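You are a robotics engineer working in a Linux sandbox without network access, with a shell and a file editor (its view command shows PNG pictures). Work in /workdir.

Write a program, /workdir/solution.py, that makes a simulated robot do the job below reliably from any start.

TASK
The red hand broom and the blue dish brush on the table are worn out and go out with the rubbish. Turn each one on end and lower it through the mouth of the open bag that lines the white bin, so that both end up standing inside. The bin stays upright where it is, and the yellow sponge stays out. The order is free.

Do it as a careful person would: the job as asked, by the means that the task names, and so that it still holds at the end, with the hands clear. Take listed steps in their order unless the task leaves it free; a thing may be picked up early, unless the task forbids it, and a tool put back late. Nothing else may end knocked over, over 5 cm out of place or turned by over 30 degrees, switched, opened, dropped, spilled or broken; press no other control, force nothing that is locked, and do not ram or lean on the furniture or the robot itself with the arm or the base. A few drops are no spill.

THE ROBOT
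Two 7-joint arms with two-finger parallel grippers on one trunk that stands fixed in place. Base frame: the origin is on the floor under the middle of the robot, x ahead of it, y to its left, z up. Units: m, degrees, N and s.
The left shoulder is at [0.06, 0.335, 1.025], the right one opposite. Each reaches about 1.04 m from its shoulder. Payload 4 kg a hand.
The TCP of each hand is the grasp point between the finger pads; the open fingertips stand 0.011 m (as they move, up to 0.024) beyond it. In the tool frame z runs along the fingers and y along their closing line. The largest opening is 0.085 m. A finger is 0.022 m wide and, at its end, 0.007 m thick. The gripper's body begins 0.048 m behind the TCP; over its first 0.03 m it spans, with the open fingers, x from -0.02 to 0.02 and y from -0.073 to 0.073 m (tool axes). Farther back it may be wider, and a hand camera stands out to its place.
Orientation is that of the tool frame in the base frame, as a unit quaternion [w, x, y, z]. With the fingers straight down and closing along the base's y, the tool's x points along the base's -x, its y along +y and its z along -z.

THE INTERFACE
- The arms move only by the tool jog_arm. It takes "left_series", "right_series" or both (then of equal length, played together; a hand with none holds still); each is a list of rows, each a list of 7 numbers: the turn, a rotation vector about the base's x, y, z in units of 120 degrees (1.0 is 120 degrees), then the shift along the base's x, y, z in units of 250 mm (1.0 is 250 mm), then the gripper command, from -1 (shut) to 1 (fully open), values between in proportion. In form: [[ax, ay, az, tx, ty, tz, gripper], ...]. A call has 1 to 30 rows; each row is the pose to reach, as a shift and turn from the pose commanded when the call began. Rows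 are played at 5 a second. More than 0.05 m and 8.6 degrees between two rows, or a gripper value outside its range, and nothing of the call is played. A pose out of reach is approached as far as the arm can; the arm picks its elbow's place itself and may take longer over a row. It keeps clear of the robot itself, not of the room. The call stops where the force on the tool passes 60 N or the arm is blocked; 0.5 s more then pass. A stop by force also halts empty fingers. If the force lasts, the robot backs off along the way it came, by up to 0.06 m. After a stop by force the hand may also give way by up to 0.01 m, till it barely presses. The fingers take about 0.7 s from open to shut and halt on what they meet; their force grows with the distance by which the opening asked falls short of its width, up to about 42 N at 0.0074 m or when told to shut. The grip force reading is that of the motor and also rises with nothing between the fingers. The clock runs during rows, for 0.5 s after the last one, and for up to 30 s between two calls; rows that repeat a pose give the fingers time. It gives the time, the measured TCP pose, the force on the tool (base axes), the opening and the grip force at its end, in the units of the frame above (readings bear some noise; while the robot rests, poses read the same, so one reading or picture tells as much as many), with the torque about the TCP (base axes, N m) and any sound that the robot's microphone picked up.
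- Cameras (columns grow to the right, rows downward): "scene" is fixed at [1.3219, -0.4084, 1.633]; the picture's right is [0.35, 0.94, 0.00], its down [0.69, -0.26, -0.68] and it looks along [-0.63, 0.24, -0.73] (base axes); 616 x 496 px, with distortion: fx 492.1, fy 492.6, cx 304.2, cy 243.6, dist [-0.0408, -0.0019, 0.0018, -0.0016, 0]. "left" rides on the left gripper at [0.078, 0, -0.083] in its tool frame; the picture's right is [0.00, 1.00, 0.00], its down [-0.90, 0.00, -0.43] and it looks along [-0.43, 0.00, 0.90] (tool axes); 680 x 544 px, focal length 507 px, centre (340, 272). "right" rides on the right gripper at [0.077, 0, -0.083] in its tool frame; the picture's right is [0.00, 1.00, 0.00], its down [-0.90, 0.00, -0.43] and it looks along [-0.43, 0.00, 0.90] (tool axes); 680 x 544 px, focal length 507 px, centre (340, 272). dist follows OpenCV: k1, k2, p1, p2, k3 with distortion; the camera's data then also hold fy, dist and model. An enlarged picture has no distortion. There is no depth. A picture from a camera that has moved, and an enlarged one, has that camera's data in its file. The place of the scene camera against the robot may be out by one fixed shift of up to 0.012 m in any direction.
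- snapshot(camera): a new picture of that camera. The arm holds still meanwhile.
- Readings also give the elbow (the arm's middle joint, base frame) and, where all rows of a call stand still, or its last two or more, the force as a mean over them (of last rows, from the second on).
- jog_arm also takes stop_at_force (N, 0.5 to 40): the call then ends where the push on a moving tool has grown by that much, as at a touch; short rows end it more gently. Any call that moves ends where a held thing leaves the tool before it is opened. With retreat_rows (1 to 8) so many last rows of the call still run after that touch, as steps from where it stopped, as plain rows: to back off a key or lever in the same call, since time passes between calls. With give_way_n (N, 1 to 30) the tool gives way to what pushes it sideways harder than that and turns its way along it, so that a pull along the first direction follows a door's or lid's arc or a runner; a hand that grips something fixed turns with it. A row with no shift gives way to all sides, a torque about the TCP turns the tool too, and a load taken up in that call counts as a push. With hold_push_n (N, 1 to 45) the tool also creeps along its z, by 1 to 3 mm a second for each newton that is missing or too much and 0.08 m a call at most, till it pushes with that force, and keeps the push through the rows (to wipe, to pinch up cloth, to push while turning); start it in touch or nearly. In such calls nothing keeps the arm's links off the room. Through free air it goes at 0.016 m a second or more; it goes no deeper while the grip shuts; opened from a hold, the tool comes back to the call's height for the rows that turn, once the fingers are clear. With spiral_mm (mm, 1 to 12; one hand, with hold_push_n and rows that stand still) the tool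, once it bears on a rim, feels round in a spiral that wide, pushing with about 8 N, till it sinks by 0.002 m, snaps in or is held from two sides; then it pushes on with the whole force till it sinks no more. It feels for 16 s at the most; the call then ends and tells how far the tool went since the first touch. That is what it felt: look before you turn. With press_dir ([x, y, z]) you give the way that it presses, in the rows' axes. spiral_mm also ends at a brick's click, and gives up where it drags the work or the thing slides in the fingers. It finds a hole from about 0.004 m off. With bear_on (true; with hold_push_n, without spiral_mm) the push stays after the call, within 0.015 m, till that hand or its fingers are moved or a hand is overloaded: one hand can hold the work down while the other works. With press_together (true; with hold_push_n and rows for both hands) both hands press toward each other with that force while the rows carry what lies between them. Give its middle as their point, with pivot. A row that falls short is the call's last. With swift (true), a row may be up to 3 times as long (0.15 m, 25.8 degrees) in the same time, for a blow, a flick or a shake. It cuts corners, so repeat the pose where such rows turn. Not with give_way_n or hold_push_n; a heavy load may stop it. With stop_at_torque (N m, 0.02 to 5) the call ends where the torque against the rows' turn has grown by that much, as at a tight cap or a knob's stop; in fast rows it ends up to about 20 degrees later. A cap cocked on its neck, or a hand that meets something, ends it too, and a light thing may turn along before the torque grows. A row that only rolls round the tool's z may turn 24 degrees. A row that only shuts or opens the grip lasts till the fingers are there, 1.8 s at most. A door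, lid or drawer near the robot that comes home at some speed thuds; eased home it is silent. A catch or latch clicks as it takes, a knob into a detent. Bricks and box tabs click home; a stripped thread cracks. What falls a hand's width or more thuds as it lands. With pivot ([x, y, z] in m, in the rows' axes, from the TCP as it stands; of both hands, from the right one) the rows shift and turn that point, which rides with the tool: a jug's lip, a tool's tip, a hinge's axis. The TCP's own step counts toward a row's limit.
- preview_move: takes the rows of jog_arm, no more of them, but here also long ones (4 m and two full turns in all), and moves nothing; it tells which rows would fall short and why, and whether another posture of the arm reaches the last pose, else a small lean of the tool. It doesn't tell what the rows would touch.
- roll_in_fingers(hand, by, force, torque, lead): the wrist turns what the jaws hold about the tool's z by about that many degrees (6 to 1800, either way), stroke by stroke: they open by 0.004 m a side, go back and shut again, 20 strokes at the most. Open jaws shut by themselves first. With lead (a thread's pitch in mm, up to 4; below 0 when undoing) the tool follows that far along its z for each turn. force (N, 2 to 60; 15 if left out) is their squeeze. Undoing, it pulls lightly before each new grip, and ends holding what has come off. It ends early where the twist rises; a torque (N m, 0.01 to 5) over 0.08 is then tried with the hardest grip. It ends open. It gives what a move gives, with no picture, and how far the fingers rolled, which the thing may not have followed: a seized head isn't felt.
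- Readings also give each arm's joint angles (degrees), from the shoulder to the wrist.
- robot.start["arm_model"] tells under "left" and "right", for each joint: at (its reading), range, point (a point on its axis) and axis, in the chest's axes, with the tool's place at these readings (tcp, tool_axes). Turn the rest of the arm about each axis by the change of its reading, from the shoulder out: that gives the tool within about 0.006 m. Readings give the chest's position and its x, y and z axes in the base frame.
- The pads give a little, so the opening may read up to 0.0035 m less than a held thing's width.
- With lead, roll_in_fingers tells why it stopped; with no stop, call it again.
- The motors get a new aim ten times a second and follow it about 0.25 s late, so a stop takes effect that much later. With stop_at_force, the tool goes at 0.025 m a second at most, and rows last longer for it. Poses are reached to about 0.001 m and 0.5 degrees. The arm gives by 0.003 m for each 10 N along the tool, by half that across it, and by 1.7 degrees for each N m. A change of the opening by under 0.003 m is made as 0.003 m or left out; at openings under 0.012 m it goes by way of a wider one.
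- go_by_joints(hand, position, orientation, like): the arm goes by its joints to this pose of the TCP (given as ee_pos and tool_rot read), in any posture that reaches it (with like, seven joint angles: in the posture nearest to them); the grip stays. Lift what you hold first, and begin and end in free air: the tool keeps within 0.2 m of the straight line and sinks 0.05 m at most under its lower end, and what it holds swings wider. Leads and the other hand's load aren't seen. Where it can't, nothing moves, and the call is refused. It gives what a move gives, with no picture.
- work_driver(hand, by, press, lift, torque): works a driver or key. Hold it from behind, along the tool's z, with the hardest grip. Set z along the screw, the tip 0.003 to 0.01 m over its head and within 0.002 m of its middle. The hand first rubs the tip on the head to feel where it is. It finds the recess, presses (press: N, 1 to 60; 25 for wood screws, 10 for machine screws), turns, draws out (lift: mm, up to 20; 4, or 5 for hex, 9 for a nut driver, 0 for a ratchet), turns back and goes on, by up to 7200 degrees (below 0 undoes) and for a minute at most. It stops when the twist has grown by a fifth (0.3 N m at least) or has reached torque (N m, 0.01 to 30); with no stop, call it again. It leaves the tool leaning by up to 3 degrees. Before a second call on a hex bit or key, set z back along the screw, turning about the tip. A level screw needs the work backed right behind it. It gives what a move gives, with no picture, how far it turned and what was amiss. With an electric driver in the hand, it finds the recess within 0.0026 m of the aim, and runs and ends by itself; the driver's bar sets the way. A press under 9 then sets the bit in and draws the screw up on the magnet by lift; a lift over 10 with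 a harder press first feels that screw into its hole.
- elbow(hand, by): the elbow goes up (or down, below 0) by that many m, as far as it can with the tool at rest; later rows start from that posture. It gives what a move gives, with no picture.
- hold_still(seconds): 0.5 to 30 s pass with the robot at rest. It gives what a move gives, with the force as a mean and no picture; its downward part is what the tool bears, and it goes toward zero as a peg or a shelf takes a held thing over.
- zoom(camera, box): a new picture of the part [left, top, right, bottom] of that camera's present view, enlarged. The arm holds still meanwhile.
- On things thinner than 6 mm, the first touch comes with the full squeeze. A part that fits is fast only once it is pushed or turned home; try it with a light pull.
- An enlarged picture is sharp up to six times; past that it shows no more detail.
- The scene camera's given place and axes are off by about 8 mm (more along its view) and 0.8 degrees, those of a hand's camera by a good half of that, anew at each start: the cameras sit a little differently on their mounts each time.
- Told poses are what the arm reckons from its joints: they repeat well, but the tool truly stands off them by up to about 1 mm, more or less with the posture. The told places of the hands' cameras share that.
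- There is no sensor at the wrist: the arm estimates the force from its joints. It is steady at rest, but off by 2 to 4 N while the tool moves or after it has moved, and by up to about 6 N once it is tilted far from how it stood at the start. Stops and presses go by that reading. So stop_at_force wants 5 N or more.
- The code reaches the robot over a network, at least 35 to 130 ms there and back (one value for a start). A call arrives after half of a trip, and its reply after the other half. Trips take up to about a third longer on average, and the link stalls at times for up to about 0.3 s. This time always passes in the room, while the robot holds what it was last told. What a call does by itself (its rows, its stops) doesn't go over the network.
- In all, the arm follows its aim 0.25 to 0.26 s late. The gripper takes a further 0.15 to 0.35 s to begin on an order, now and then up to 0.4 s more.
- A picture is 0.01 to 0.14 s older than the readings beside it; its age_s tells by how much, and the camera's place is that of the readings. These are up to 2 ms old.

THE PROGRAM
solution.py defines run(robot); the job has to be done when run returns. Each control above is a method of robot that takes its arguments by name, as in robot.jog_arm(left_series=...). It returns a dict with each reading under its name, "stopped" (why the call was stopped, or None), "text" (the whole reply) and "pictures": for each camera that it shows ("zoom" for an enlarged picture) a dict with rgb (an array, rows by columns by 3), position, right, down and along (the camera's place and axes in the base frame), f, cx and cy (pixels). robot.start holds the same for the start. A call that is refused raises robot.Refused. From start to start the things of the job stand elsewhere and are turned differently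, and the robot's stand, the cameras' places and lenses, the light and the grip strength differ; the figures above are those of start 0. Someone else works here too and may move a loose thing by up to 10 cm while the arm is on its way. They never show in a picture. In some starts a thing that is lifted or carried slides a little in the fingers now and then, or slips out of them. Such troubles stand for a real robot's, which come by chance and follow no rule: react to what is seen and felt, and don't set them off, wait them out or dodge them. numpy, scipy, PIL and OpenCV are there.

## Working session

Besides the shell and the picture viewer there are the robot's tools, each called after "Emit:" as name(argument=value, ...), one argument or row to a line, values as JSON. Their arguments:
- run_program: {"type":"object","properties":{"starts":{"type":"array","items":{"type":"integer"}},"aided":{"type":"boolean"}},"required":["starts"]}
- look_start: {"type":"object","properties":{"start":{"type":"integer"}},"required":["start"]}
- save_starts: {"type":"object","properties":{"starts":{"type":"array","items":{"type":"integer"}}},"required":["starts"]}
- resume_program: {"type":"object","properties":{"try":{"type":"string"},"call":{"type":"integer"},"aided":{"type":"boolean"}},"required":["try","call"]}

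Start 0 reads:
time_s: 0.0
left_ee_pos: [0.491, 0.5298, 1.0118]
left_tool_rot: [0.001, 0.001, 1.0, 0.0]
left_wrist_force: [0.0, 0.0, 0.0]
left_torque: [0.0, 0.0, 0.0]
left_grip_width: 0.0851
left_gripper_force: 0.0
left_joint angles: [1.7, 27.6, 42.5, 82.9, -18.8, 76.7, -138.1]
left_elbow: [0.2591, 0.3309, 1.396]
right_ee_pos: [0.4616, -0.4114, 1.0397]
right_tool_rot: [0.0, -0.001, 1.0, 0.0]
right_wrist_force: [0.0, 0.0, 0.0]
right_torque: [0.0, 0.0, 0.0]
right_grip_width: 0.0851
right_gripper_force: 0.0
right_joint angles: [40.0, 29.8, 81.4, 92.3, -29.6, 83.7, -136.4]
right_elbow: [0.231, -0.1998, 1.387]
chest position: [-0.0002, 0.0, 1.0249]
chest axes: [[1.0, 0.0004, 0.0], [-0.0004, 1.0, 0.0], [0.0, 0.0, 1.0]]
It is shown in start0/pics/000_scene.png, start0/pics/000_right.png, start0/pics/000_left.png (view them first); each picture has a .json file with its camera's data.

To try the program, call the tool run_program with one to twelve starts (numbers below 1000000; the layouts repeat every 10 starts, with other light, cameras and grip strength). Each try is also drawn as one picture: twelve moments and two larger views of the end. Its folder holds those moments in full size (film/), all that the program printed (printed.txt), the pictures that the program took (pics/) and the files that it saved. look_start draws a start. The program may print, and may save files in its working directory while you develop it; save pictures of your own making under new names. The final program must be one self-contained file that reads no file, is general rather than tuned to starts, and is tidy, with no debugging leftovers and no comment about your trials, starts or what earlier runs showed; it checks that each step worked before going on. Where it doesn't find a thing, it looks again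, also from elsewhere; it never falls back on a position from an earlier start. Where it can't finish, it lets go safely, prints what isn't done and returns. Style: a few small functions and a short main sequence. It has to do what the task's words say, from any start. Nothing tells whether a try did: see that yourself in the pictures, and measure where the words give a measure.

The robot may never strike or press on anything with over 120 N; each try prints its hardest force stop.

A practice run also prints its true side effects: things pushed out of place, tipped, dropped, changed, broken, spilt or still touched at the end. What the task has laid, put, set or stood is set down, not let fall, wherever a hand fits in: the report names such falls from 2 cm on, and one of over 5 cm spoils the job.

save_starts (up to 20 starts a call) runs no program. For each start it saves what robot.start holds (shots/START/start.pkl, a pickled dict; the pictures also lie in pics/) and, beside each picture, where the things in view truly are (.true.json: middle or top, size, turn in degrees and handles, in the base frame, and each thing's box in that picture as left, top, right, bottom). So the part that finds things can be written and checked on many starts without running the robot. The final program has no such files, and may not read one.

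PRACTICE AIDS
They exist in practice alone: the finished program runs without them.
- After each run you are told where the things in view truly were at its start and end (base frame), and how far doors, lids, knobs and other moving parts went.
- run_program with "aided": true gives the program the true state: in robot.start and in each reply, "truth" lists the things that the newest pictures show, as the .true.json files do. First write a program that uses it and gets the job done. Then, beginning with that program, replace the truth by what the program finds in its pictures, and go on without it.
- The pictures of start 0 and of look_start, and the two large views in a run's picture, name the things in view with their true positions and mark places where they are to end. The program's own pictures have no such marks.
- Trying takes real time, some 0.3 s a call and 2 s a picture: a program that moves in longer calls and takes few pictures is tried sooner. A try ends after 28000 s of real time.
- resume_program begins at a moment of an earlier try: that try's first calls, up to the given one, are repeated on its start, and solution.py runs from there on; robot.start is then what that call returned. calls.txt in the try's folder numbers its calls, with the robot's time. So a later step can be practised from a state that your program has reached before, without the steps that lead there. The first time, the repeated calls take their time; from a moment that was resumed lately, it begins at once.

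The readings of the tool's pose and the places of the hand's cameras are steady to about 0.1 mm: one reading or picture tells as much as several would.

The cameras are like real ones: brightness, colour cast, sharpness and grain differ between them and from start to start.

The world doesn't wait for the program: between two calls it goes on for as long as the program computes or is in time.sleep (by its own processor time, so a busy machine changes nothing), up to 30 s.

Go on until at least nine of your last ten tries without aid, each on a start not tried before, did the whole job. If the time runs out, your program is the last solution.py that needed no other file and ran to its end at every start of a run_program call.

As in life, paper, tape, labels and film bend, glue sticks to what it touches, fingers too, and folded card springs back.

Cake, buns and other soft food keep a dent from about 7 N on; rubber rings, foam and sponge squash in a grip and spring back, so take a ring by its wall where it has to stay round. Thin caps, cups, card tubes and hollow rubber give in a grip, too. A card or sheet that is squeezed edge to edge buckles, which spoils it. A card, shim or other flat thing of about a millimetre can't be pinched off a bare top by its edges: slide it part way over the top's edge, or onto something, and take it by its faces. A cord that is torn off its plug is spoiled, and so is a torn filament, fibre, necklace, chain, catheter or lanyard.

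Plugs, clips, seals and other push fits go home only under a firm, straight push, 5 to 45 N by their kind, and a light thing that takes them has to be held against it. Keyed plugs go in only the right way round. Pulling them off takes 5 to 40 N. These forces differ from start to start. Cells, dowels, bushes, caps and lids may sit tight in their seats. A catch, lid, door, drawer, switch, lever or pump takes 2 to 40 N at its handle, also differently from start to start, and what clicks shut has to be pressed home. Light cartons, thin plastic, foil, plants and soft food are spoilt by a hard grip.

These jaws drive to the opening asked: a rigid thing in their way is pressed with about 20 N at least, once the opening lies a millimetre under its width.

```bash
cd /workdir; ls -laR . | head -50; cat start0/pics/*.json; nproc; free -g; python3 -V; pip list 2>/dev/null
```

```text
.:
total 16
drwxr-xr-x  4 agent agent 4096 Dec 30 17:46 .
drwxr-xr-x 22 root  root  4096 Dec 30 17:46 ..
drwxr-xr-x  2 agent agent 4096 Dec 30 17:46 pics
drwxr-xr-x  3 agent agent 4096 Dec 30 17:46 start0

./pics:
total 8
drwxr-xr-x 2 agent agent 4096 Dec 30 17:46 .
drwxr-xr-x 4 agent agent 4096 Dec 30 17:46 ..

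./start0:
total 12
drwxr-xr-x 3 agent agent 4096 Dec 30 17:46 .
drwxr-xr-x 4 agent agent 4096 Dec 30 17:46 ..
drwxr-xr-x 2 agent agent 4096 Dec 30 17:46 pics

./start0/pics:
total 1256
drwxr-xr-x 2 agent agent   4096 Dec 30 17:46 .
drwxr-xr-x 3 agent agent   4096 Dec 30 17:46 ..
-rw-r--r-- 1 agent agent    196 Jan  1  1970 000_left.json
-rw-r--r-- 1 agent agent 434283 Jan  1  1970 000_left.png
-rw-r--r-- 1 agent agent    195 Jan  1  1970 000_right.json
-rw-r--r-- 1 agent agent 394431 Jan  1  1970 000_right.png
-rw-r--r-- 1 agent agent    277 Jan  1  1970 000_scene.json
-rw-r--r-- 1 agent agent 426496 Jan  1  1970 000_scene.png
{"position": [0.4135, 0.5302, 1.0952], "right": [0.0025, 1.0, 0.0005], "down": [0.9025, -0.0024, 0.4307], "along": [0.4307, -0.0006, -0.9025], "f": 507.3, "cx": 340.0, "cy": 272.0, "age_s": 0.118}{"position": [0.3851, -0.4114, 1.1229], "right": [0.0004, 1.0, 0.0008], "down": [0.9031, -0.0008, 0.4295], "along": [0.4295, 0.0005, -0.9031], "f": 507.3, "cx": 340.0, "cy": 272.0, "age_s": 0.12}{"position": [1.3219, -0.4084, 1.633], "right": [0.3533, 0.9355, 0.0], "down": [0.6873, -0.2596, -0.6784], "along": [-0.6347, 0.2397, -0.7347], "f": 492.1, "cx": 304.2, "cy": 243.6, "fy": 492.6, "dist": [-0.0408, -0.0019, 0.0018, -0.0016, 0], "model": "radial", "age_s": 0.111}2
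               total        used        free      shared  buff/cache   available
Mem:               3           0           3           0           0           3
Swap:              0           0           0
Python 3.13.15
```

View /workdir/start0/pics/000_scene.png

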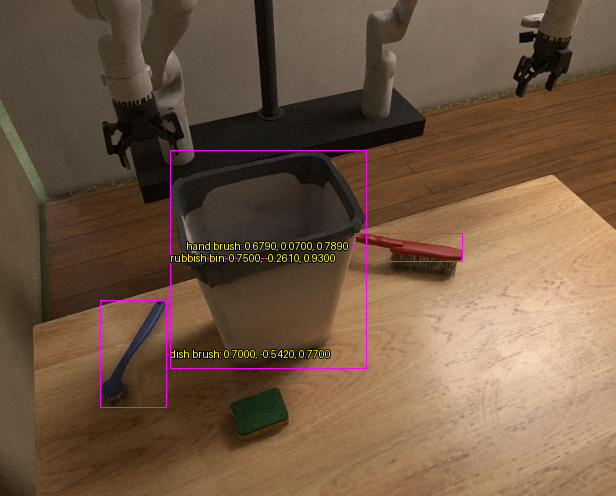

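View /workdir/start0/pics/000_left.png

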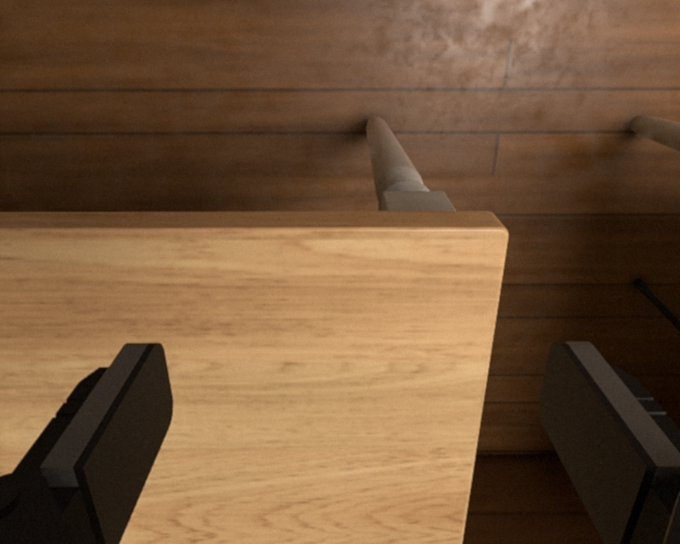

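View /workdir/start0/pics/000_right.png

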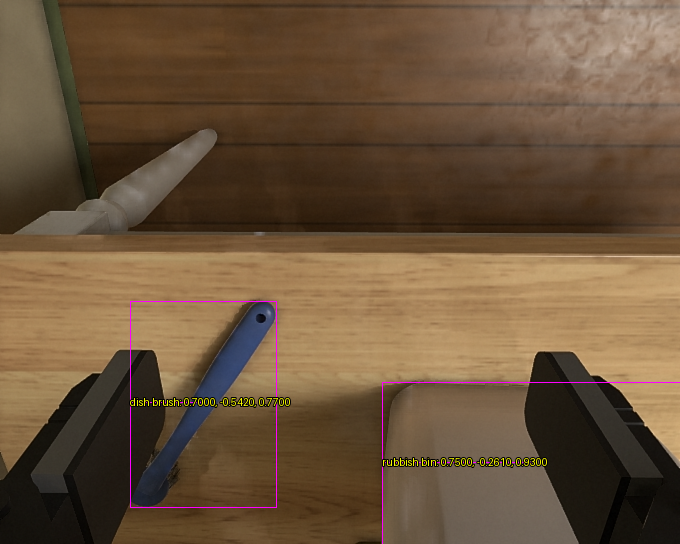

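Emit:
save_starts(
  starts=[0,1,2,3,4,5,6,7,8,9,10,11,12,13,14,15,16,17,18,19],
)

```text
shots/0: start.pkl, pics/000_scene.true.json, pics/000_right.true.json, pics/000_left.true.json
shots/1: start.pkl, pics/000_scene.true.json, pics/000_right.true.json, pics/000_left.true.json
shots/2: start.pkl, pics/000_scene.true.json, pics/000_right.true.json, pics/000_left.true.json
shots/3: start.pkl, pics/000_scene.true.json, pics/000_right.true.json, pics/000_left.true.json
shots/4: start.pkl, pics/000_scene.true.json, pics/000_right.true.json, pics/000_left.true.json
shots/5: start.pkl, pics/000_scene.true.json, pics/000_right.true.json, pics/000_left.true.json
shots/6: start.pkl, pics/000_scene.true.json, pics/000_right.true.json, pics/000_left.true.json
shots/7: start.pkl, pics/000_scene.true.json, pics/000_right.true.json, pics/000_left.true.json
shots/8: start.pkl, pics/000_scene.true.json, pics/000_right.true.json, pics/000_left.true.json
shots/9: start.pkl, pics/000_scene.true.json, pics/000_right.true.json, pics/000_left.true.json
shots/10: start.pkl, pics/000_scene.true.json, pics/000_right.true.json, pics/000_left.true.json
shots/11: start.pkl, pics/000_scene.true.json, pics/000_right.true.json, pics/000_left.true.json
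shots/12: start.pkl, pics/000_scene.true.json, pics/000_right.true.json, pics/000_left.true.json
shots/13: start.pkl, pics/000_scene.true.json, pics/000_right.true.json, pics/000_left.true.json
shots/14: start.pkl, pics/000_scene.true.json, pics/000_right.true.json, pics/000_left.true.json
shots/15: start.pkl, pics/000_scene.true.json, pics/000_right.true.json, pics/000_left.true.json
shots/16: start.pkl, pics/000_scene.true.json, pics/000_right.true.json, pics/000_left.true.json
shots/17: start.pkl, pics/000_scene.true.json, pics/000_right.true.json, pics/000_left.true.json
shots/18: start.pkl, pics/000_scene.true.json, pics/000_right.true.json, pics/000_left.true.json
shots/19: start.pkl, pics/000_scene.true.json, pics/000_right.true.json, pics/000_left.true.json
```

```bash
cd /workdir; ls shots/0 shots/0/pics; cat shots/0/pics/000_scene.true.json; echo; python3 -c "
import pickle
s=pickle.load(open('shots/0/start.pkl','rb'))
for k,v in s.items():
    if k=='pictures':
        for c,p in v.items(): print(c,{a:(b if a!='rgb' else b.shape) for a,b in p.items()})
    else: print(k,repr(v))
"
python3 - <<'E'
from PIL import Image
for name,rng in (('a',range(0,6)),('b',range(6,12)),('c',range(12,18))):
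    M=Image.new('RGB',(616*3,496*2))
    for j,i in enumerate(rng):
        M.paste(Image.open(f'shots/{i}/pics/000_scene.png'),(616*(j%3),496*(j//3)))
    M.save(f'/tmp/m_{name}.png')
E
```

```text
shots/0:
pics
start.pkl

shots/0/pics:
000_left.json
000_left.png
000_left.true.json
000_right.json
000_right.png
000_right.true.json
000_scene.json
000_scene.png
000_scene.true.json
{"time_s": 0.0, "things": [{"name": "hand brush", "centre": [0.679, 0.07, 0.789], "size": [0.284, 0.036, 0.078], "yaw": 58.0, "tilt": 0, "foot_top_z": [0.75, 0.828], "handles": [[0.633, -0.002, 0.813]], "box": [355, 233, 462, 261]}, {"name": "dish brush", "centre": [0.7, -0.542, 0.77], "size": [0.25, 0.05, 0.039], "yaw": -34.0, "tilt": 0, "foot_top_z": [0.75, 0.789], "handles": [[0.646, -0.506, 0.763]], "box": [100, 300, 166, 407]}, {"name": "rubbish bin", "centre": [0.75, -0.261, 0.93], "size": [0.27, 0.2, 0.36], "yaw": 88.0, "tilt": 0, "foot_top_z": [0.75, 1.11], "box": [170, 150, 366, 368]}]}
stopped None
text 'time_s: 0.0\nleft_ee_pos: [0.491, 0.5298, 1.0118]\nleft_tool_rot: [0.001, 0.001, 1.0, 0.0]\nleft_wrist_force: [0.0, 0.0, 0.0]\nleft_torque: [0.0, 0.0, 0.0]\nleft_grip_width: 0.0851\nleft_gripper_force: 0.0\nleft_joint angles: [1.7, 27.6, 42.5, 82.9, -18.8, 76.7, -138.1]\nleft_elbow: [0.2591, 0.3309, 1.396]\nright_ee_pos: [0.4616, -0.4114, 1.0397]\nright_tool_rot: [0.0, -0.001, 1.0, 0.0]\nright_wrist_force: [0.0, 0.0, 0.0]\nright_torque: [0.0, 0.0, 0.0]\nright_grip_width: 0.0851\nright_gripper_force: 0.0\nright_joint angles: [40.0, 29.8, 81.4, 92.3, -29.6, 83.7, -136.4]\nright_elbow: [0.231, -0.1998, 1.387]\nchest position: [-0.0002, 0.0, 1.0249]\nchest axes: [[1.0, 0.0004, 0.0], [-0.0004, 1.0, 0.0], [0.0, 0.0, 1.0]]'
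time_s 0.0
left_ee_pos [0.491, 0.5298, 1.0118]
left_tool_rot [0.001, 0.001, 1.0, 0.0]
left_wrist_force [0.0, 0.0, 0.0]
left_torque [0.0, 0.0, 0.0]
left_grip_width 0.0851
left_gripper_force 0.0
left_joint angles [1.7, 27.6, 42.5, 82.9, -18.8, 76.7, -138.1]
left_elbow [0.2591, 0.3309, 1.396]
right_ee_pos [0.4616, -0.4114, 1.0397]
right_tool_rot [0.0, -0.001, 1.0, 0.0]
right_wrist_force [0.0, 0.0, 0.0]
right_torque [0.0, 0.0, 0.0]
right_grip_width 0.0851
right_gripper_force 0.0
right_joint angles [40.0, 29.8, 81.4, 92.3, -29.6, 83.7, -136.4]
right_elbow [0.231, -0.1998, 1.387]
chest position [-0.0002, 0.0, 1.0249]
chest axes [[1.0, 0.0004, 0.0], [-0.0004, 1.0, 0.0], [0.0, 0.0, 1.0]]
scene {'position': array([ 1.3219, -0.4084,  1.633 ]), 'right': array([0.3533, 0.9355, 0.    ]), 'down': array([ 0.6873, -0.2596, -0.6784]), 'along': array([-0.6347,  0.2397, -0.7347]), 'f': 492.1, 'cx': 304.2, 'cy': 243.6, 'fy': 492.6, 'dist': array([-0.0408, -0.0019,  0.0018, -0.0016,  0.    ]), 'model': 'radial', 'age_s': 0.111, 'rgb': (496, 616, 3)}
right {'position': array([ 0.3851, -0.4114,  1.1229]), 'right': array([4.e-04, 1.e+00, 8.e-04]), 'down': array([ 9.031e-01, -8.000e-04,  4.295e-01]), 'along': array([ 4.295e-01,  5.000e-04, -9.031e-01]), 'f': 507.3, 'cx': 340.0, 'cy': 272.0, 'age_s': 0.12, 'rgb': (544, 680, 3)}
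left {'position': array([0.4135, 0.5302, 1.0952]), 'right': array([2.5e-03, 1.0e+00, 5.0e-04]), 'down': array([ 0.9025, -0.0024,  0.4307]), 'along': array([ 4.307e-01, -6.000e-04, -9.025e-01]), 'f': 507.3, 'cx': 340.0, 'cy': 272.0, 'age_s': 0.118, 'rgb': (544, 680, 3)}
arm_model {'left': {'at': [1.71, 27.59, 42.49, 82.94, -18.84, 76.66, -138.08], 'range': [[-175.0, 175.0], [-126.0, 126.0], [-175.0, 175.0], [2.0, 145.0], [-175.0, 175.0], [-117.0, 117.0], [-175.0, 175.0]], 'point': [[0.06, 0.33, -0.1284], [0.0602, 0.3354, 0.0], [0.1578, 0.3388, 0.1864], [0.2588, 0.3311, 0.3709], [0.4137, 0.4616, 0.321], [0.4906, 0.5302, 0.2966], [0.491, 0.5299, 0.1291]], 'axis': [[0.0, 0.0, -1.0], [0.0298, 0.9996, 0.0], [0.463, -0.0138, 0.8863], [-0.5763, 0.755, 0.3128], [0.7252, 0.649, -0.23], [-0.6671, 0.745, -0.0016], [0.0016, -0.0007, -1.0]], 'slides': [False, False, False, False, False, False, False], 'tcp': [0.4912, 0.5298, -0.0129], 'tool_axes': [[-1.0, 0.0013, -0.0016], [0.0013, 1.0, -0.0007], [0.0016, -0.0007, -1.0]]}, 'right': {'at': [40.04, 29.8, 81.39, 92.31, -29.61, 83.69, -136.36], 'range': [[-175.0, 175.0], [-126.0, 126.0], [-175.0, 175.0], [2.0, 145.0], [-175.0, 175.0], [-117.0, 117.0], [-175.0, 175.0]], 'point': [[0.06, -0.33, -0.1284], [0.0635, -0.3341, 0.0], [0.1476, -0.2717, 0.1826], [0.2312, -0.2002, 0.362], [0.3848, -0.3389, 0.3361], [0.4612, -0.4114, 0.3245], [0.4613, -0.4113, 0.157]], 'axis': [[0.0, 0.0, 1.0], [-0.6434, 0.7655, 0.0], [-0.3805, -0.3198, -0.8677], [0.5605, 0.6666, -0.4914], [-0.7196, 0.6857, 0.1093], [0.6898, 0.724, -0.0003], [-0.0002, 0.0006, 1.0]], 'slides': [False, False, False, False, False, False, False], 'tcp': [0.4613, -0.4114, 0.015], 'tool_axes': [[-1.0, -0.0005, -0.0002], [-0.0005, 1.0, -0.0006], [0.0002, -0.0006, -1.0]]}}
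```

View /tmp/m_a.png

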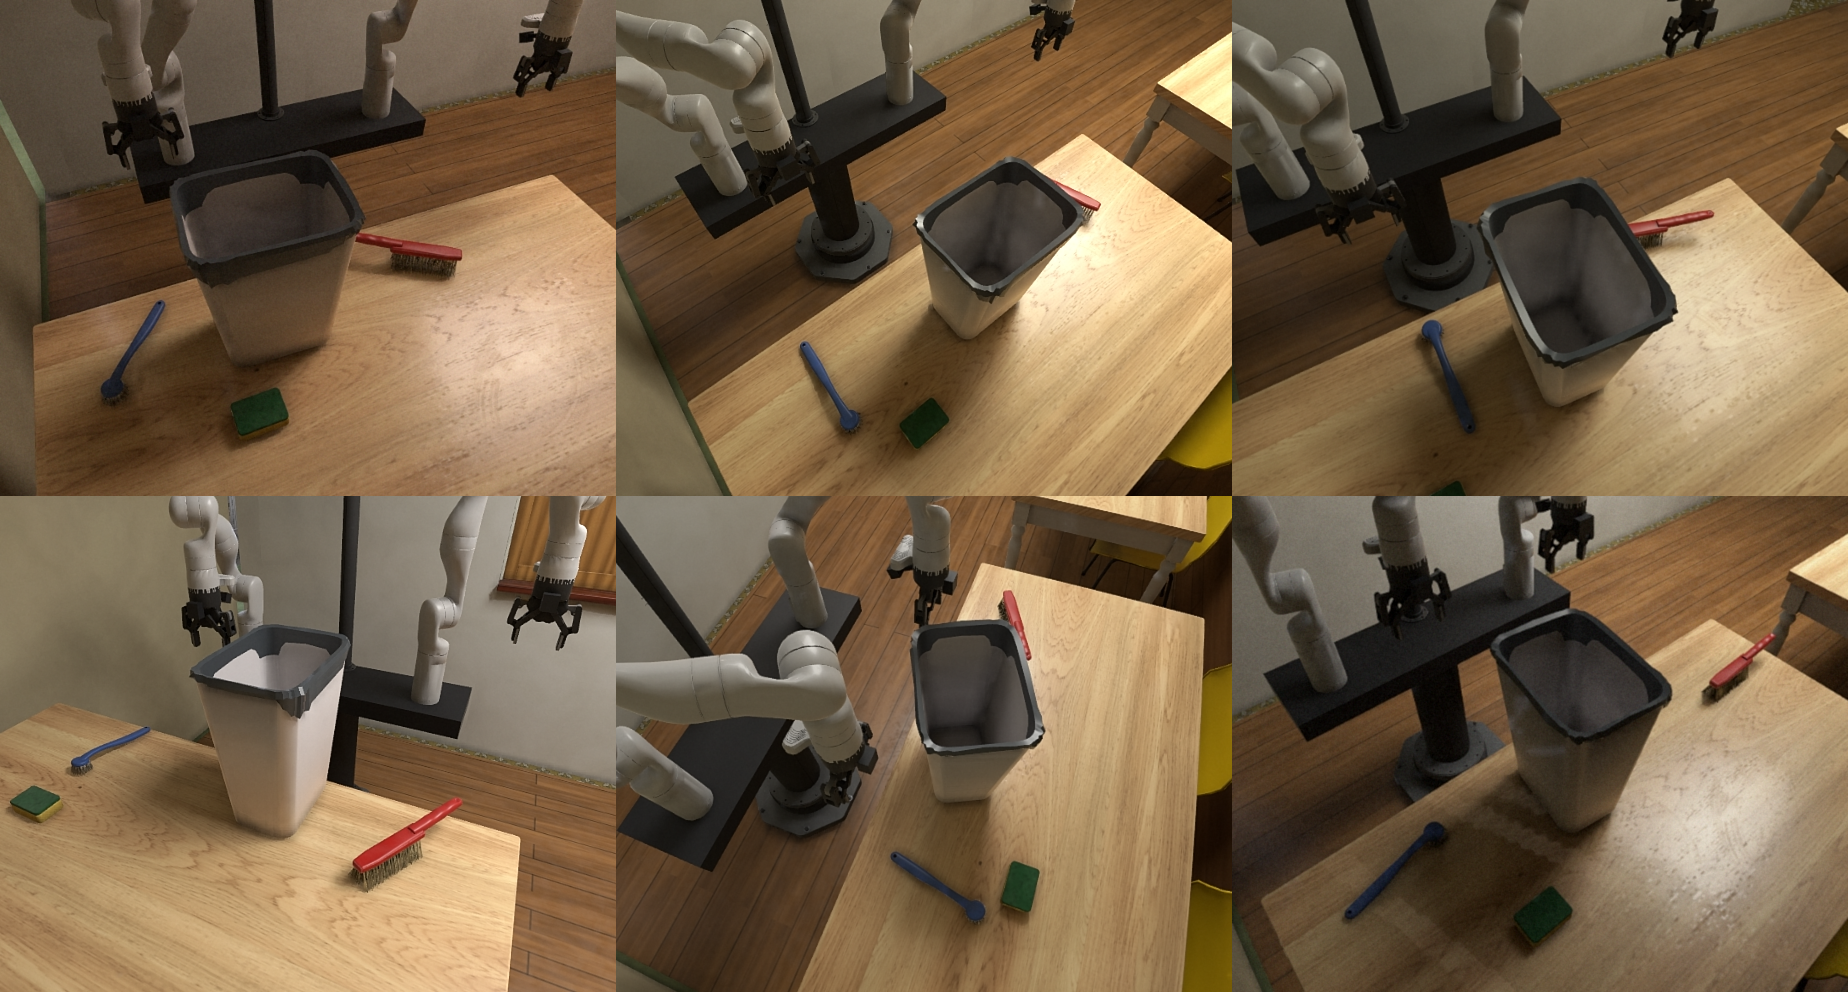

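View /tmp/m_b.png

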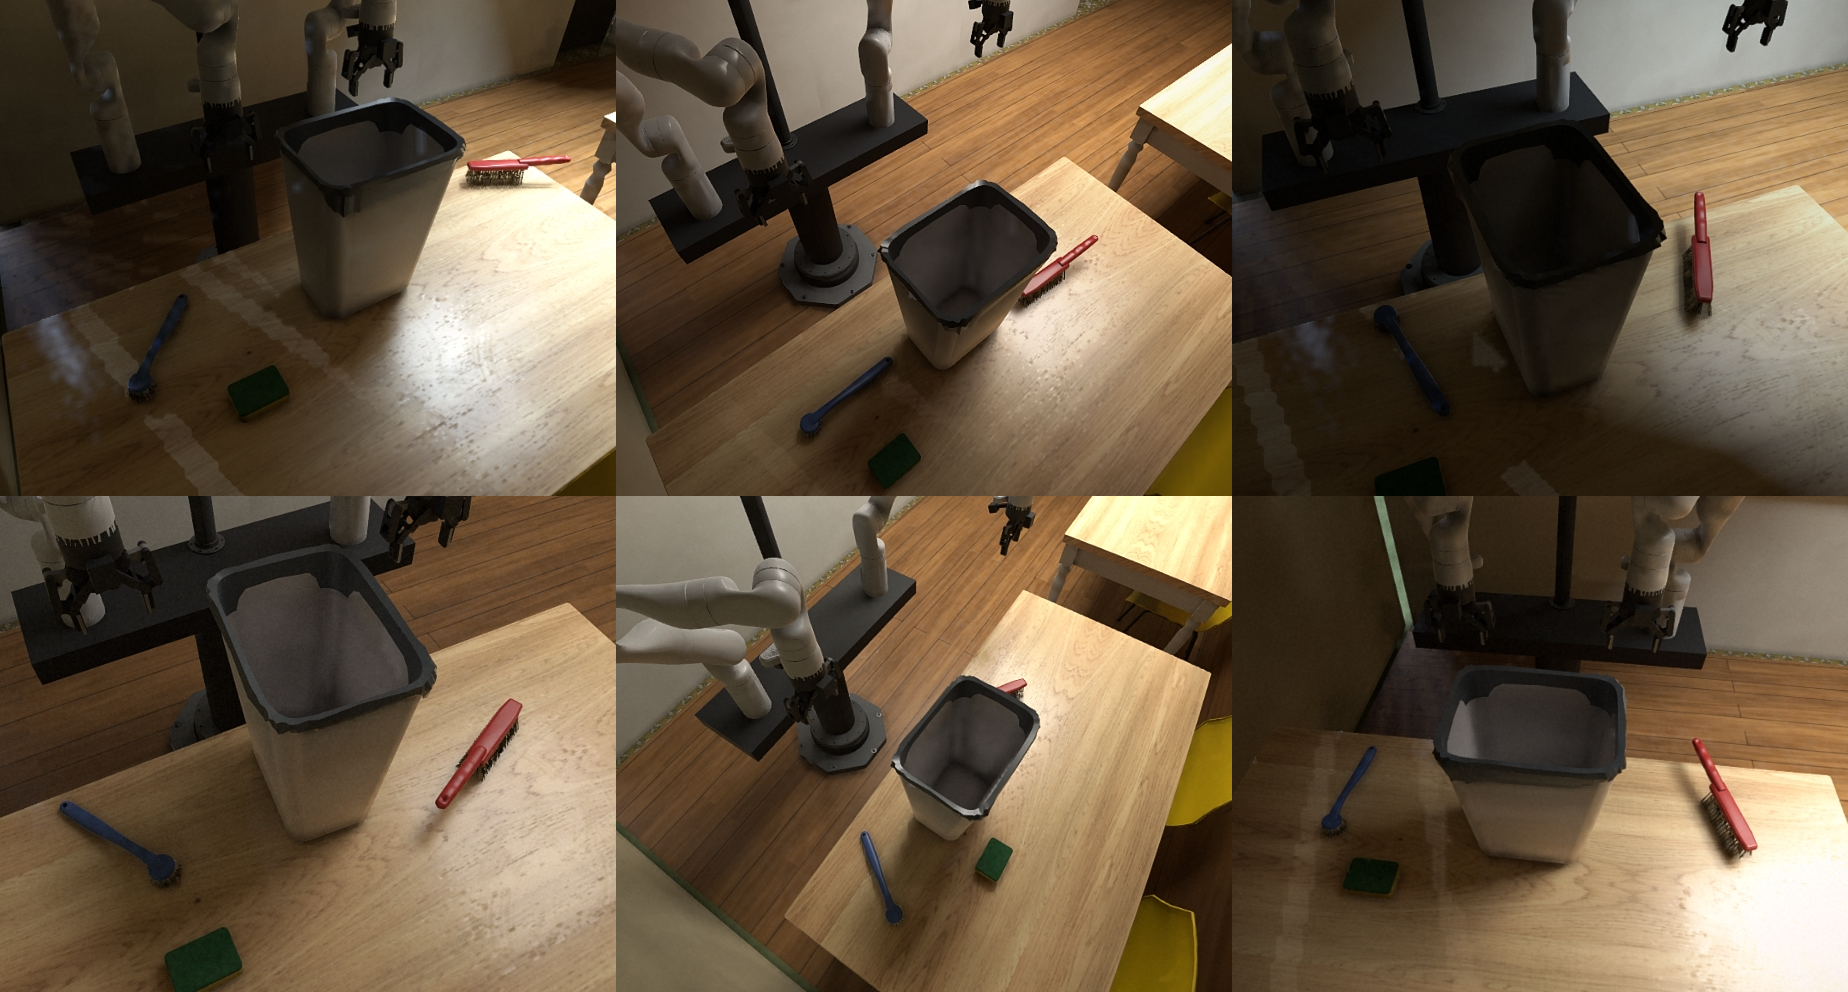

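View /tmp/m_c.png

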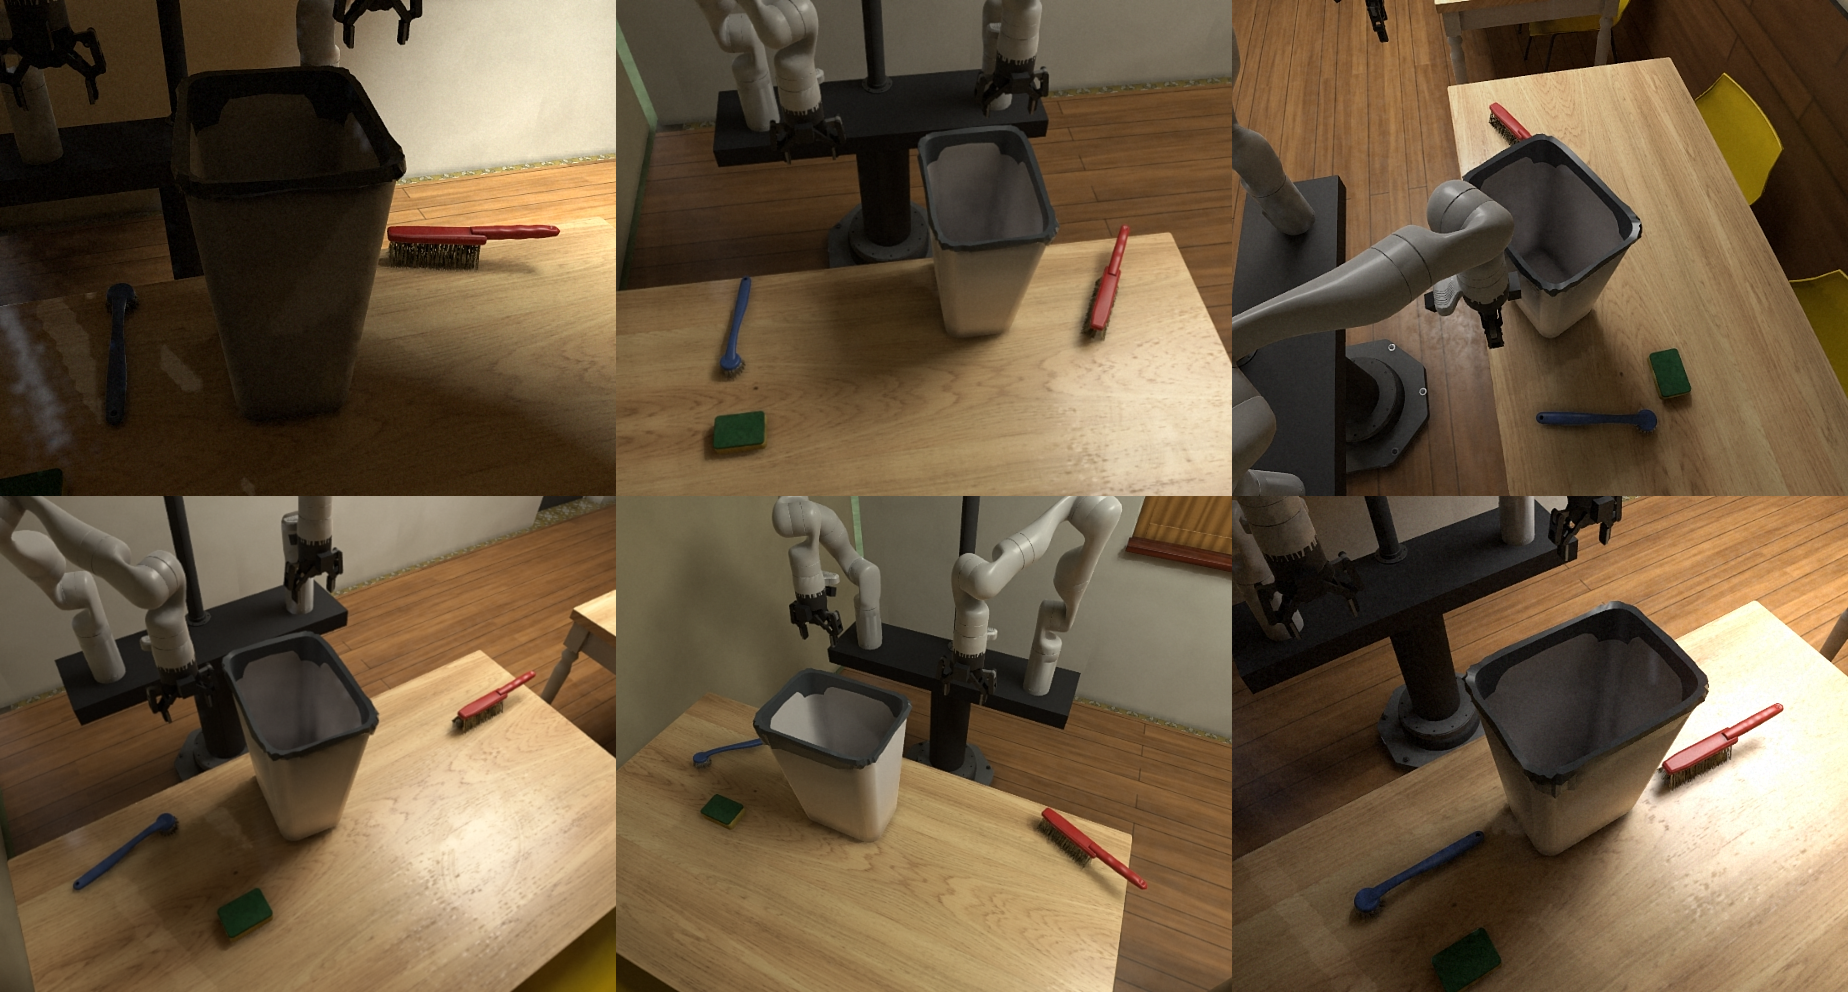

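```bash
cd /workdir; python3 - <<'E'
import json,pickle,numpy as np
for i in range(20):
    s=pickle.load(open(f'shots/{i}/start.pkl','rb'))
    T={}
    for c in ('scene','left','right'):
        for t in json.load(open(f'shots/{i}/pics/000_{c}.true.json'))['things']: T[t['name']]=t
    print(i,'L',s['left_ee_pos'],'R',s['right_ee_pos'],'cam',s['pictures']['scene']['position'],s['pictures']['scene']['f'],s['pictures']['scene']['rgb'].shape, s['pictures']['left']['f'],s['pictures']['left']['rgb'].shape, s['chest position'])
    for n,t in T.items(): print('    ',n,t['centre'],t['size'],t['yaw'],t['tilt'],t['foot_top_z'],t.get('handles'))
E
```

```text
0 L [0.491, 0.5298, 1.0118] R [0.4616, -0.4114, 1.0397] cam [ 1.3219 -0.4084  1.633 ] 492.1 (496, 616, 3) 507.3 (544, 680, 3) [-0.0002, 0.0, 1.0249]
     hand brush [0.679, 0.07, 0.789] [0.284, 0.036, 0.078] 58.0 0 [0.75, 0.828] [[0.633, -0.002, 0.813]]
     dish brush [0.7, -0.542, 0.77] [0.25, 0.05, 0.039] -34.0 0 [0.75, 0.789] [[0.646, -0.506, 0.763]]
     rubbish bin [0.75, -0.261, 0.93] [0.27, 0.2, 0.36] 88.0 0 [0.75, 1.11] None
1 L [0.4049, 0.6541, 0.9725] R [0.477, -0.2611, 1.0643] cam [ 1.071  -0.3984  1.7356] 416.3 (496, 616, 3) 507.3 (544, 680, 3) [0.0, 0.0001, 1.0249]
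     hand brush [0.715, 0.399, 0.789] [0.284, 0.036, 0.078] 18.0 0 [0.75, 0.828] [[0.634, 0.372, 0.813]]
     dish brush [0.772, -0.419, 0.77] [0.25, 0.05, 0.039] -2.0 0 [0.75, 0.789] [[0.707, -0.417, 0.763]]
2 L [0.3489, 0.7029, 1.016] R [0.5167, -0.1677, 0.9889] cam [ 1.0877 -0.137   1.6725] 449.1 (496, 616, 3) 507.3 (544, 680, 3) [-0.0001, 0.0, 1.0247]
     hand brush [0.67, 0.431, 0.789] [0.284, 0.036, 0.078] -107.0 0 [0.75, 0.828] [[0.694, 0.513, 0.813]]
     rubbish bin [0.812, 0.079, 0.93] [0.27, 0.2, 0.36] -5.0 0 [0.75, 1.11] None
     dish brush [0.75, -0.147, 0.77] [0.25, 0.05, 0.039] 178.0 0 [0.75, 0.789] [[0.815, -0.149, 0.763]]
3 L [0.2898, 0.5915, 1.0625] R [0.5208, -0.1563, 1.0127] cam [1.3669 0.5136 1.4193] 430.5 (496, 616, 3) 507.3 (544, 680, 3) [0.0001, -0.0, 1.0248]
     hand brush [0.741, 0.443, 0.789] [0.284, 0.036, 0.078] -30.0 0 [0.75, 0.828] [[0.667, 0.486, 0.813]]
     dish brush [0.731, -0.364, 0.77] [0.25, 0.05, 0.039] -5.0 0 [0.75, 0.789] [[0.666, -0.359, 0.763]]
     rubbish bin [0.715, 0.143, 0.93] [0.27, 0.2, 0.36] -180.0 0 [0.75, 1.11] None
4 L [0.4977, 0.2186, 1.0146] R [0.4993, -0.2134, 1.0218] cam [ 0.7202 -0.4325  1.7079] 408.1 (496, 616, 3) 507.3 (544, 680, 3) [0.0001, -0.0001, 1.0249]
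     hand brush [0.686, 0.455, 0.789] [0.284, 0.036, 0.078] 116.0 0 [0.75, 0.828] [[0.723, 0.378, 0.813]]
     dish brush [0.702, -0.308, 0.77] [0.25, 0.05, 0.039] -14.0 0 [0.75, 0.789] [[0.639, -0.293, 0.763]]
     rubbish bin [0.655, -0.001, 0.93] [0.27, 0.2, 0.36] 115.0 0 [0.75, 1.11] None
5 L [0.4204, 0.1868, 1.0698] R [0.4169, -0.1944, 1.0737] cam [ 1.1634 -0.5122  1.6762] 489.6 (496, 616, 3) 507.3 (544, 680, 3) [-0.0001, 0.0, 1.0248]
     hand brush [0.757, 0.546, 0.789] [0.284, 0.036, 0.078] -88.0 0 [0.75, 0.828] [[0.754, 0.631, 0.813]]
     dish brush [0.67, -0.459, 0.77] [0.25, 0.05, 0.039] 100.0 0 [0.75, 0.789] [[0.682, -0.523, 0.763]]
     rubbish bin [0.732, -0.069, 0.93] [0.27, 0.2, 0.36] 173.0 0 [0.75, 1.11] None
6 L [0.5081, 0.1932, 1.049] R [0.518, -0.1641, 0.9712] cam [ 1.3439 -0.4422  1.5495] 488.3 (496, 616, 3) 507.3 (544, 680, 3) [-0.0, 0.0001, 1.0248]
     hand brush [0.669, 0.596, 0.789] [0.284, 0.036, 0.078] -116.0 0 [0.75, 0.828] [[0.706, 0.672, 0.813]]
     dish brush [0.735, -0.418, 0.77] [0.25, 0.05, 0.039] -38.0 0 [0.75, 0.789] [[0.683, -0.378, 0.763]]
     rubbish bin [0.775, 0.0, 0.93] [0.27, 0.2, 0.36] 90.0 0 [0.75, 1.11] None
7 L [0.3164, 0.5651, 1.0508] R [0.5006, -0.2112, 1.0614] cam [ 1.1034 -0.3352  1.7185] 414.0 (496, 616, 3) 507.3 (544, 680, 3) [-0.0001, -0.0002, 1.0248]
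     hand brush [0.886, 0.31, 0.789] [0.284, 0.036, 0.078] -93.0 0 [0.75, 0.828] [[0.891, 0.395, 0.813]]
     dish brush [0.801, -0.3, 0.77] [0.25, 0.05, 0.039] -87.0 0 [0.75, 0.789] [[0.797, -0.235, 0.763]]
     rubbish bin [0.825, 0.0, 0.93] [0.27, 0.2, 0.36] 90.0 0 [0.75, 1.11] None
8 L [0.3755, 0.6829, 1.0113] R [0.4997, -0.2131, 1.0165] cam [ 1.2714 -0.1479  1.5732] 523.0 (496, 616, 3) 507.3 (544, 680, 3) [0.0001, 0.0002, 1.0249]
     hand brush [0.726, 0.385, 0.789] [0.284, 0.036, 0.078] -30.0 0 [0.75, 0.828] [[0.652, 0.427, 0.813]]
     dish brush [0.752, -0.209, 0.77] [0.25, 0.05, 0.039] -164.0 0 [0.75, 0.789] [[0.814, -0.19, 0.763]]
     rubbish bin [0.793, 0.034, 0.93] [0.27, 0.2, 0.36] 3.0 0 [0.75, 1.11] None
9 L [0.5085, 0.1921, 1.0395] R [0.4615, -0.2876, 1.0476] cam [ 1.1239 -0.3228  1.5996] 573.4 (496, 616, 3) 507.3 (544, 680, 3) [-0.0001, -0.0001, 1.0249]
     hand brush [0.77, 0.186, 0.789] [0.284, 0.036, 0.078] 116.0 0 [0.75, 0.828] [[0.807, 0.109, 0.813]]
     dish brush [0.634, -0.408, 0.77] [0.25, 0.05, 0.039] 31.0 0 [0.75, 0.789] [[0.579, -0.442, 0.763]]
     rubbish bin [0.663, -0.079, 0.93] [0.27, 0.2, 0.36] 176.0 0 [0.75, 1.11] None
10 L [0.4899, 0.5309, 0.9891] R [0.4231, -0.3418, 1.0666] cam [ 0.8437 -0.6261  1.7755] 379.2 (496, 616, 3) 507.3 (544, 680, 3) [-0.0001, 0.0, 1.0249]
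     hand brush [0.679, 0.07, 0.789] [0.284, 0.036, 0.078] 58.0 0 [0.75, 0.828] [[0.633, -0.002, 0.813]]
     rubbish bin [0.75, -0.261, 0.93] [0.27, 0.2, 0.36] 88.0 0 [0.75, 1.11] None
     dish brush [0.7, -0.542, 0.77] [0.25, 0.05, 0.039] -34.0 0 [0.75, 0.789] [[0.646, -0.506, 0.763]]
11 L [0.5144, 0.1765, 1.0233] R [0.5081, -0.1935, 1.0023] cam [1.3085 0.0519 1.6332] 453.0 (496, 616, 3) 507.3 (544, 680, 3) [0.0001, 0.0, 1.0249]
     hand brush [0.715, 0.398, 0.789] [0.284, 0.036, 0.078] 18.0 0 [0.75, 0.828] [[0.635, 0.372, 0.813]]
     dish brush [0.772, -0.419, 0.77] [0.25, 0.05, 0.039] -2.0 0 [0.75, 0.789] [[0.707, -0.417, 0.763]]
     rubbish bin [0.825, 0.0, 0.93] [0.27, 0.2, 0.36] 90.0 0 [0.75, 1.11] None
12 L [0.4363, 0.3242, 1.0665] R [0.5111, -0.1841, 1.0399] cam [ 1.3811 -0.0344  1.367 ] 583.0 (496, 616, 3) 507.3 (544, 680, 3) [-0.0001, -0.0001, 1.0248]
     hand brush [0.67, 0.431, 0.789] [0.284, 0.036, 0.078] -107.0 0 [0.75, 0.828] [[0.694, 0.513, 0.813]]
     dish brush [0.75, -0.147, 0.77] [0.25, 0.05, 0.039] 178.0 0 [0.75, 0.789] [[0.815, -0.149, 0.763]]
     rubbish bin [0.812, 0.079, 0.93] [0.27, 0.2, 0.36] -5.0 0 [0.75, 1.11] None
13 L [0.486, 0.2425, 1.075] R [0.5162, -0.1679, 1.0251] cam [ 1.461  -0.0674  1.9375] 645.6 (496, 616, 3) 507.3 (544, 680, 3) [0.0, -0.0001, 1.0248]
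     hand brush [0.741, 0.443, 0.789] [0.284, 0.036, 0.078] -30.0 0 [0.75, 0.828] [[0.667, 0.486, 0.813]]
     dish brush [0.731, -0.364, 0.77] [0.25, 0.05, 0.039] -5.0 0 [0.75, 0.789] [[0.666, -0.359, 0.763]]
     rubbish bin [0.715, 0.143, 0.93] [0.27, 0.2, 0.36] -180.0 0 [0.75, 1.11] None
14 L [0.3742, 0.6822, 1.025] R [0.5286, -0.1257, 0.9843] cam [ 0.5538 -0.4249  1.7439] 451.6 (496, 616, 3) 507.3 (544, 680, 3) [0.0, 0.0001, 1.0249]
     hand brush [0.687, 0.454, 0.789] [0.284, 0.036, 0.078] 116.0 0 [0.75, 0.828] [[0.724, 0.378, 0.813]]
     dish brush [0.702, -0.308, 0.77] [0.25, 0.05, 0.039] -14.0 0 [0.75, 0.789] [[0.639, -0.293, 0.763]]
     rubbish bin [0.655, -0.001, 0.93] [0.27, 0.2, 0.36] 115.0 0 [0.75, 1.11] None
     sponge [0.875, -0.25, 0.766] [0.095, 0.065, 0.032] 90.0 0 [0.75, 0.782] None
15 L [0.4346, 0.1514, 1.0654] R [0.5424, -0.2264, 0.9663] cam [ 1.261  -0.3675  1.6947] 475.7 (496, 616, 3) 507.3 (544, 680, 3) [-0.0001, 0.0001, 1.0248]
     hand brush [0.757, 0.546, 0.789] [0.284, 0.036, 0.078] -88.0 0 [0.75, 0.828] [[0.755, 0.63, 0.813]]
     dish brush [0.67, -0.459, 0.77] [0.25, 0.05, 0.039] 100.0 0 [0.75, 0.789] [[0.682, -0.523, 0.763]]
     rubbish bin [0.732, -0.069, 0.93] [0.27, 0.2, 0.36] 173.0 0 [0.75, 1.11] None
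     sponge [0.925, -0.3, 0.766] [0.095, 0.065, 0.032] 90.0 0 [0.75, 0.782] None
16 L [0.5062, 0.1988, 1.0123] R [0.4956, -0.2242, 1.0561] cam [1.3027 0.4229 1.731 ] 434.6 (496, 616, 3) 507.3 (544, 680, 3) [0.0, 0.0001, 1.0247]
     hand brush [0.669, 0.596, 0.789] [0.284, 0.036, 0.078] -116.0 0 [0.75, 0.828] [[0.706, 0.672, 0.813]]
     dish brush [0.735, -0.418, 0.77] [0.25, 0.05, 0.039] -38.0 0 [0.75, 0.789] [[0.683, -0.378, 0.763]]
     rubbish bin [0.775, 0.0, 0.93] [0.27, 0.2, 0.36] 90.0 0 [0.75, 1.11] None
17 L [0.4901, 0.2342, 1.0172] R [0.4806, -0.2543, 1.0695] cam [ 1.1624 -0.2811  1.6381] 523.6 (496, 616, 3) 507.3 (544, 680, 3) [-0.0001, 0.0001, 1.0247]
     hand brush [0.886, 0.31, 0.789] [0.284, 0.036, 0.078] -93.0 0 [0.75, 0.828] [[0.891, 0.395, 0.813]]
     dish brush [0.801, -0.3, 0.77] [0.25, 0.05, 0.039] -87.0 0 [0.75, 0.789] [[0.797, -0.235, 0.763]]
     rubbish bin [0.825, 0.0, 0.93] [0.27, 0.2, 0.36] 90.0 0 [0.75, 1.11] None
18 L [0.4684, 0.2757, 1.071] R [0.4988, -0.2181, 1.0306] cam [1.2233 0.0052 1.5885] 579.2 (496, 616, 3) 507.3 (544, 680, 3) [0.0002, 0.0002, 1.0247]
     hand brush [0.726, 0.385, 0.789] [0.284, 0.036, 0.078] -30.0 0 [0.75, 0.828] [[0.652, 0.427, 0.813]]
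     dish brush [0.752, -0.209, 0.77] [0.25, 0.05, 0.039] -164.0 0 [0.75, 0.789] [[0.814, -0.19, 0.763]]
     rubbish bin [0.793, 0.034, 0.93] [0.27, 0.2, 0.36] 3.0 0 [0.75, 1.11] None
19 L [0.4406, 0.611, 1.0009] R [0.4507, -0.3039, 1.073] cam [ 1.233  -0.5352  1.9932] 620.7 (496, 616, 3) 507.3 (544, 680, 3) [0.0, 0.0002, 1.0247]
     hand brush [0.77, 0.186, 0.789] [0.284, 0.036, 0.078] 116.0 0 [0.75, 0.828] [[0.807, 0.109, 0.813]]
     dish brush [0.634, -0.408, 0.77] [0.25, 0.05, 0.039] 31.0 0 [0.75, 0.789] [[0.579, -0.442, 0.763]]
     rubbish bin [0.663, -0.079, 0.93] [0.27, 0.2, 0.36] 176.0 0 [0.75, 1.11] None
```

Emit:
look_start(
  start=3,
)

```text
time_s: 0.0
left_ee_pos: [0.2898, 0.5915, 1.0625]
left_tool_rot: [0.0, 0.001, 1.0, 0.0]
left_wrist_force: [0.0, 0.0, 0.0]
left_torque: [0.0, 0.0, 0.0]
left_grip_width: 0.0851
left_gripper_force: 0.0
left_joint angles: [-45.9, 5.6, 3.4, 97.5, -0.3, 76.9, -130.6]
left_elbow: [0.085, 0.3641, 1.4429]
right_ee_pos: [0.5208, -0.1563, 1.0127]
right_tool_rot: [0.001, 0.0, 1.0, 0.0]
right_wrist_force: [0.0, 0.0, 0.0]
right_torque: [0.0, 0.0, 0.0]
right_grip_width: 0.0851
right_gripper_force: 0.1
right_joint angles: [-1.0, 31.1, -36.7, 77.1, 18.5, 77.7, 144.3]
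right_elbow: [0.2738, -0.3399, 1.387]
chest position: [0.0001, -0.0, 1.0248]
chest axes: [[1.0, 0.0, 0.0], [0.0, 1.0, 0.0], [0.0, 0.0, 1.0]]
pictures: runs/002_start3/pics/000_scene.png, runs/002_start3/pics/000_right.png, runs/002_start3/pics/000_left.png
```

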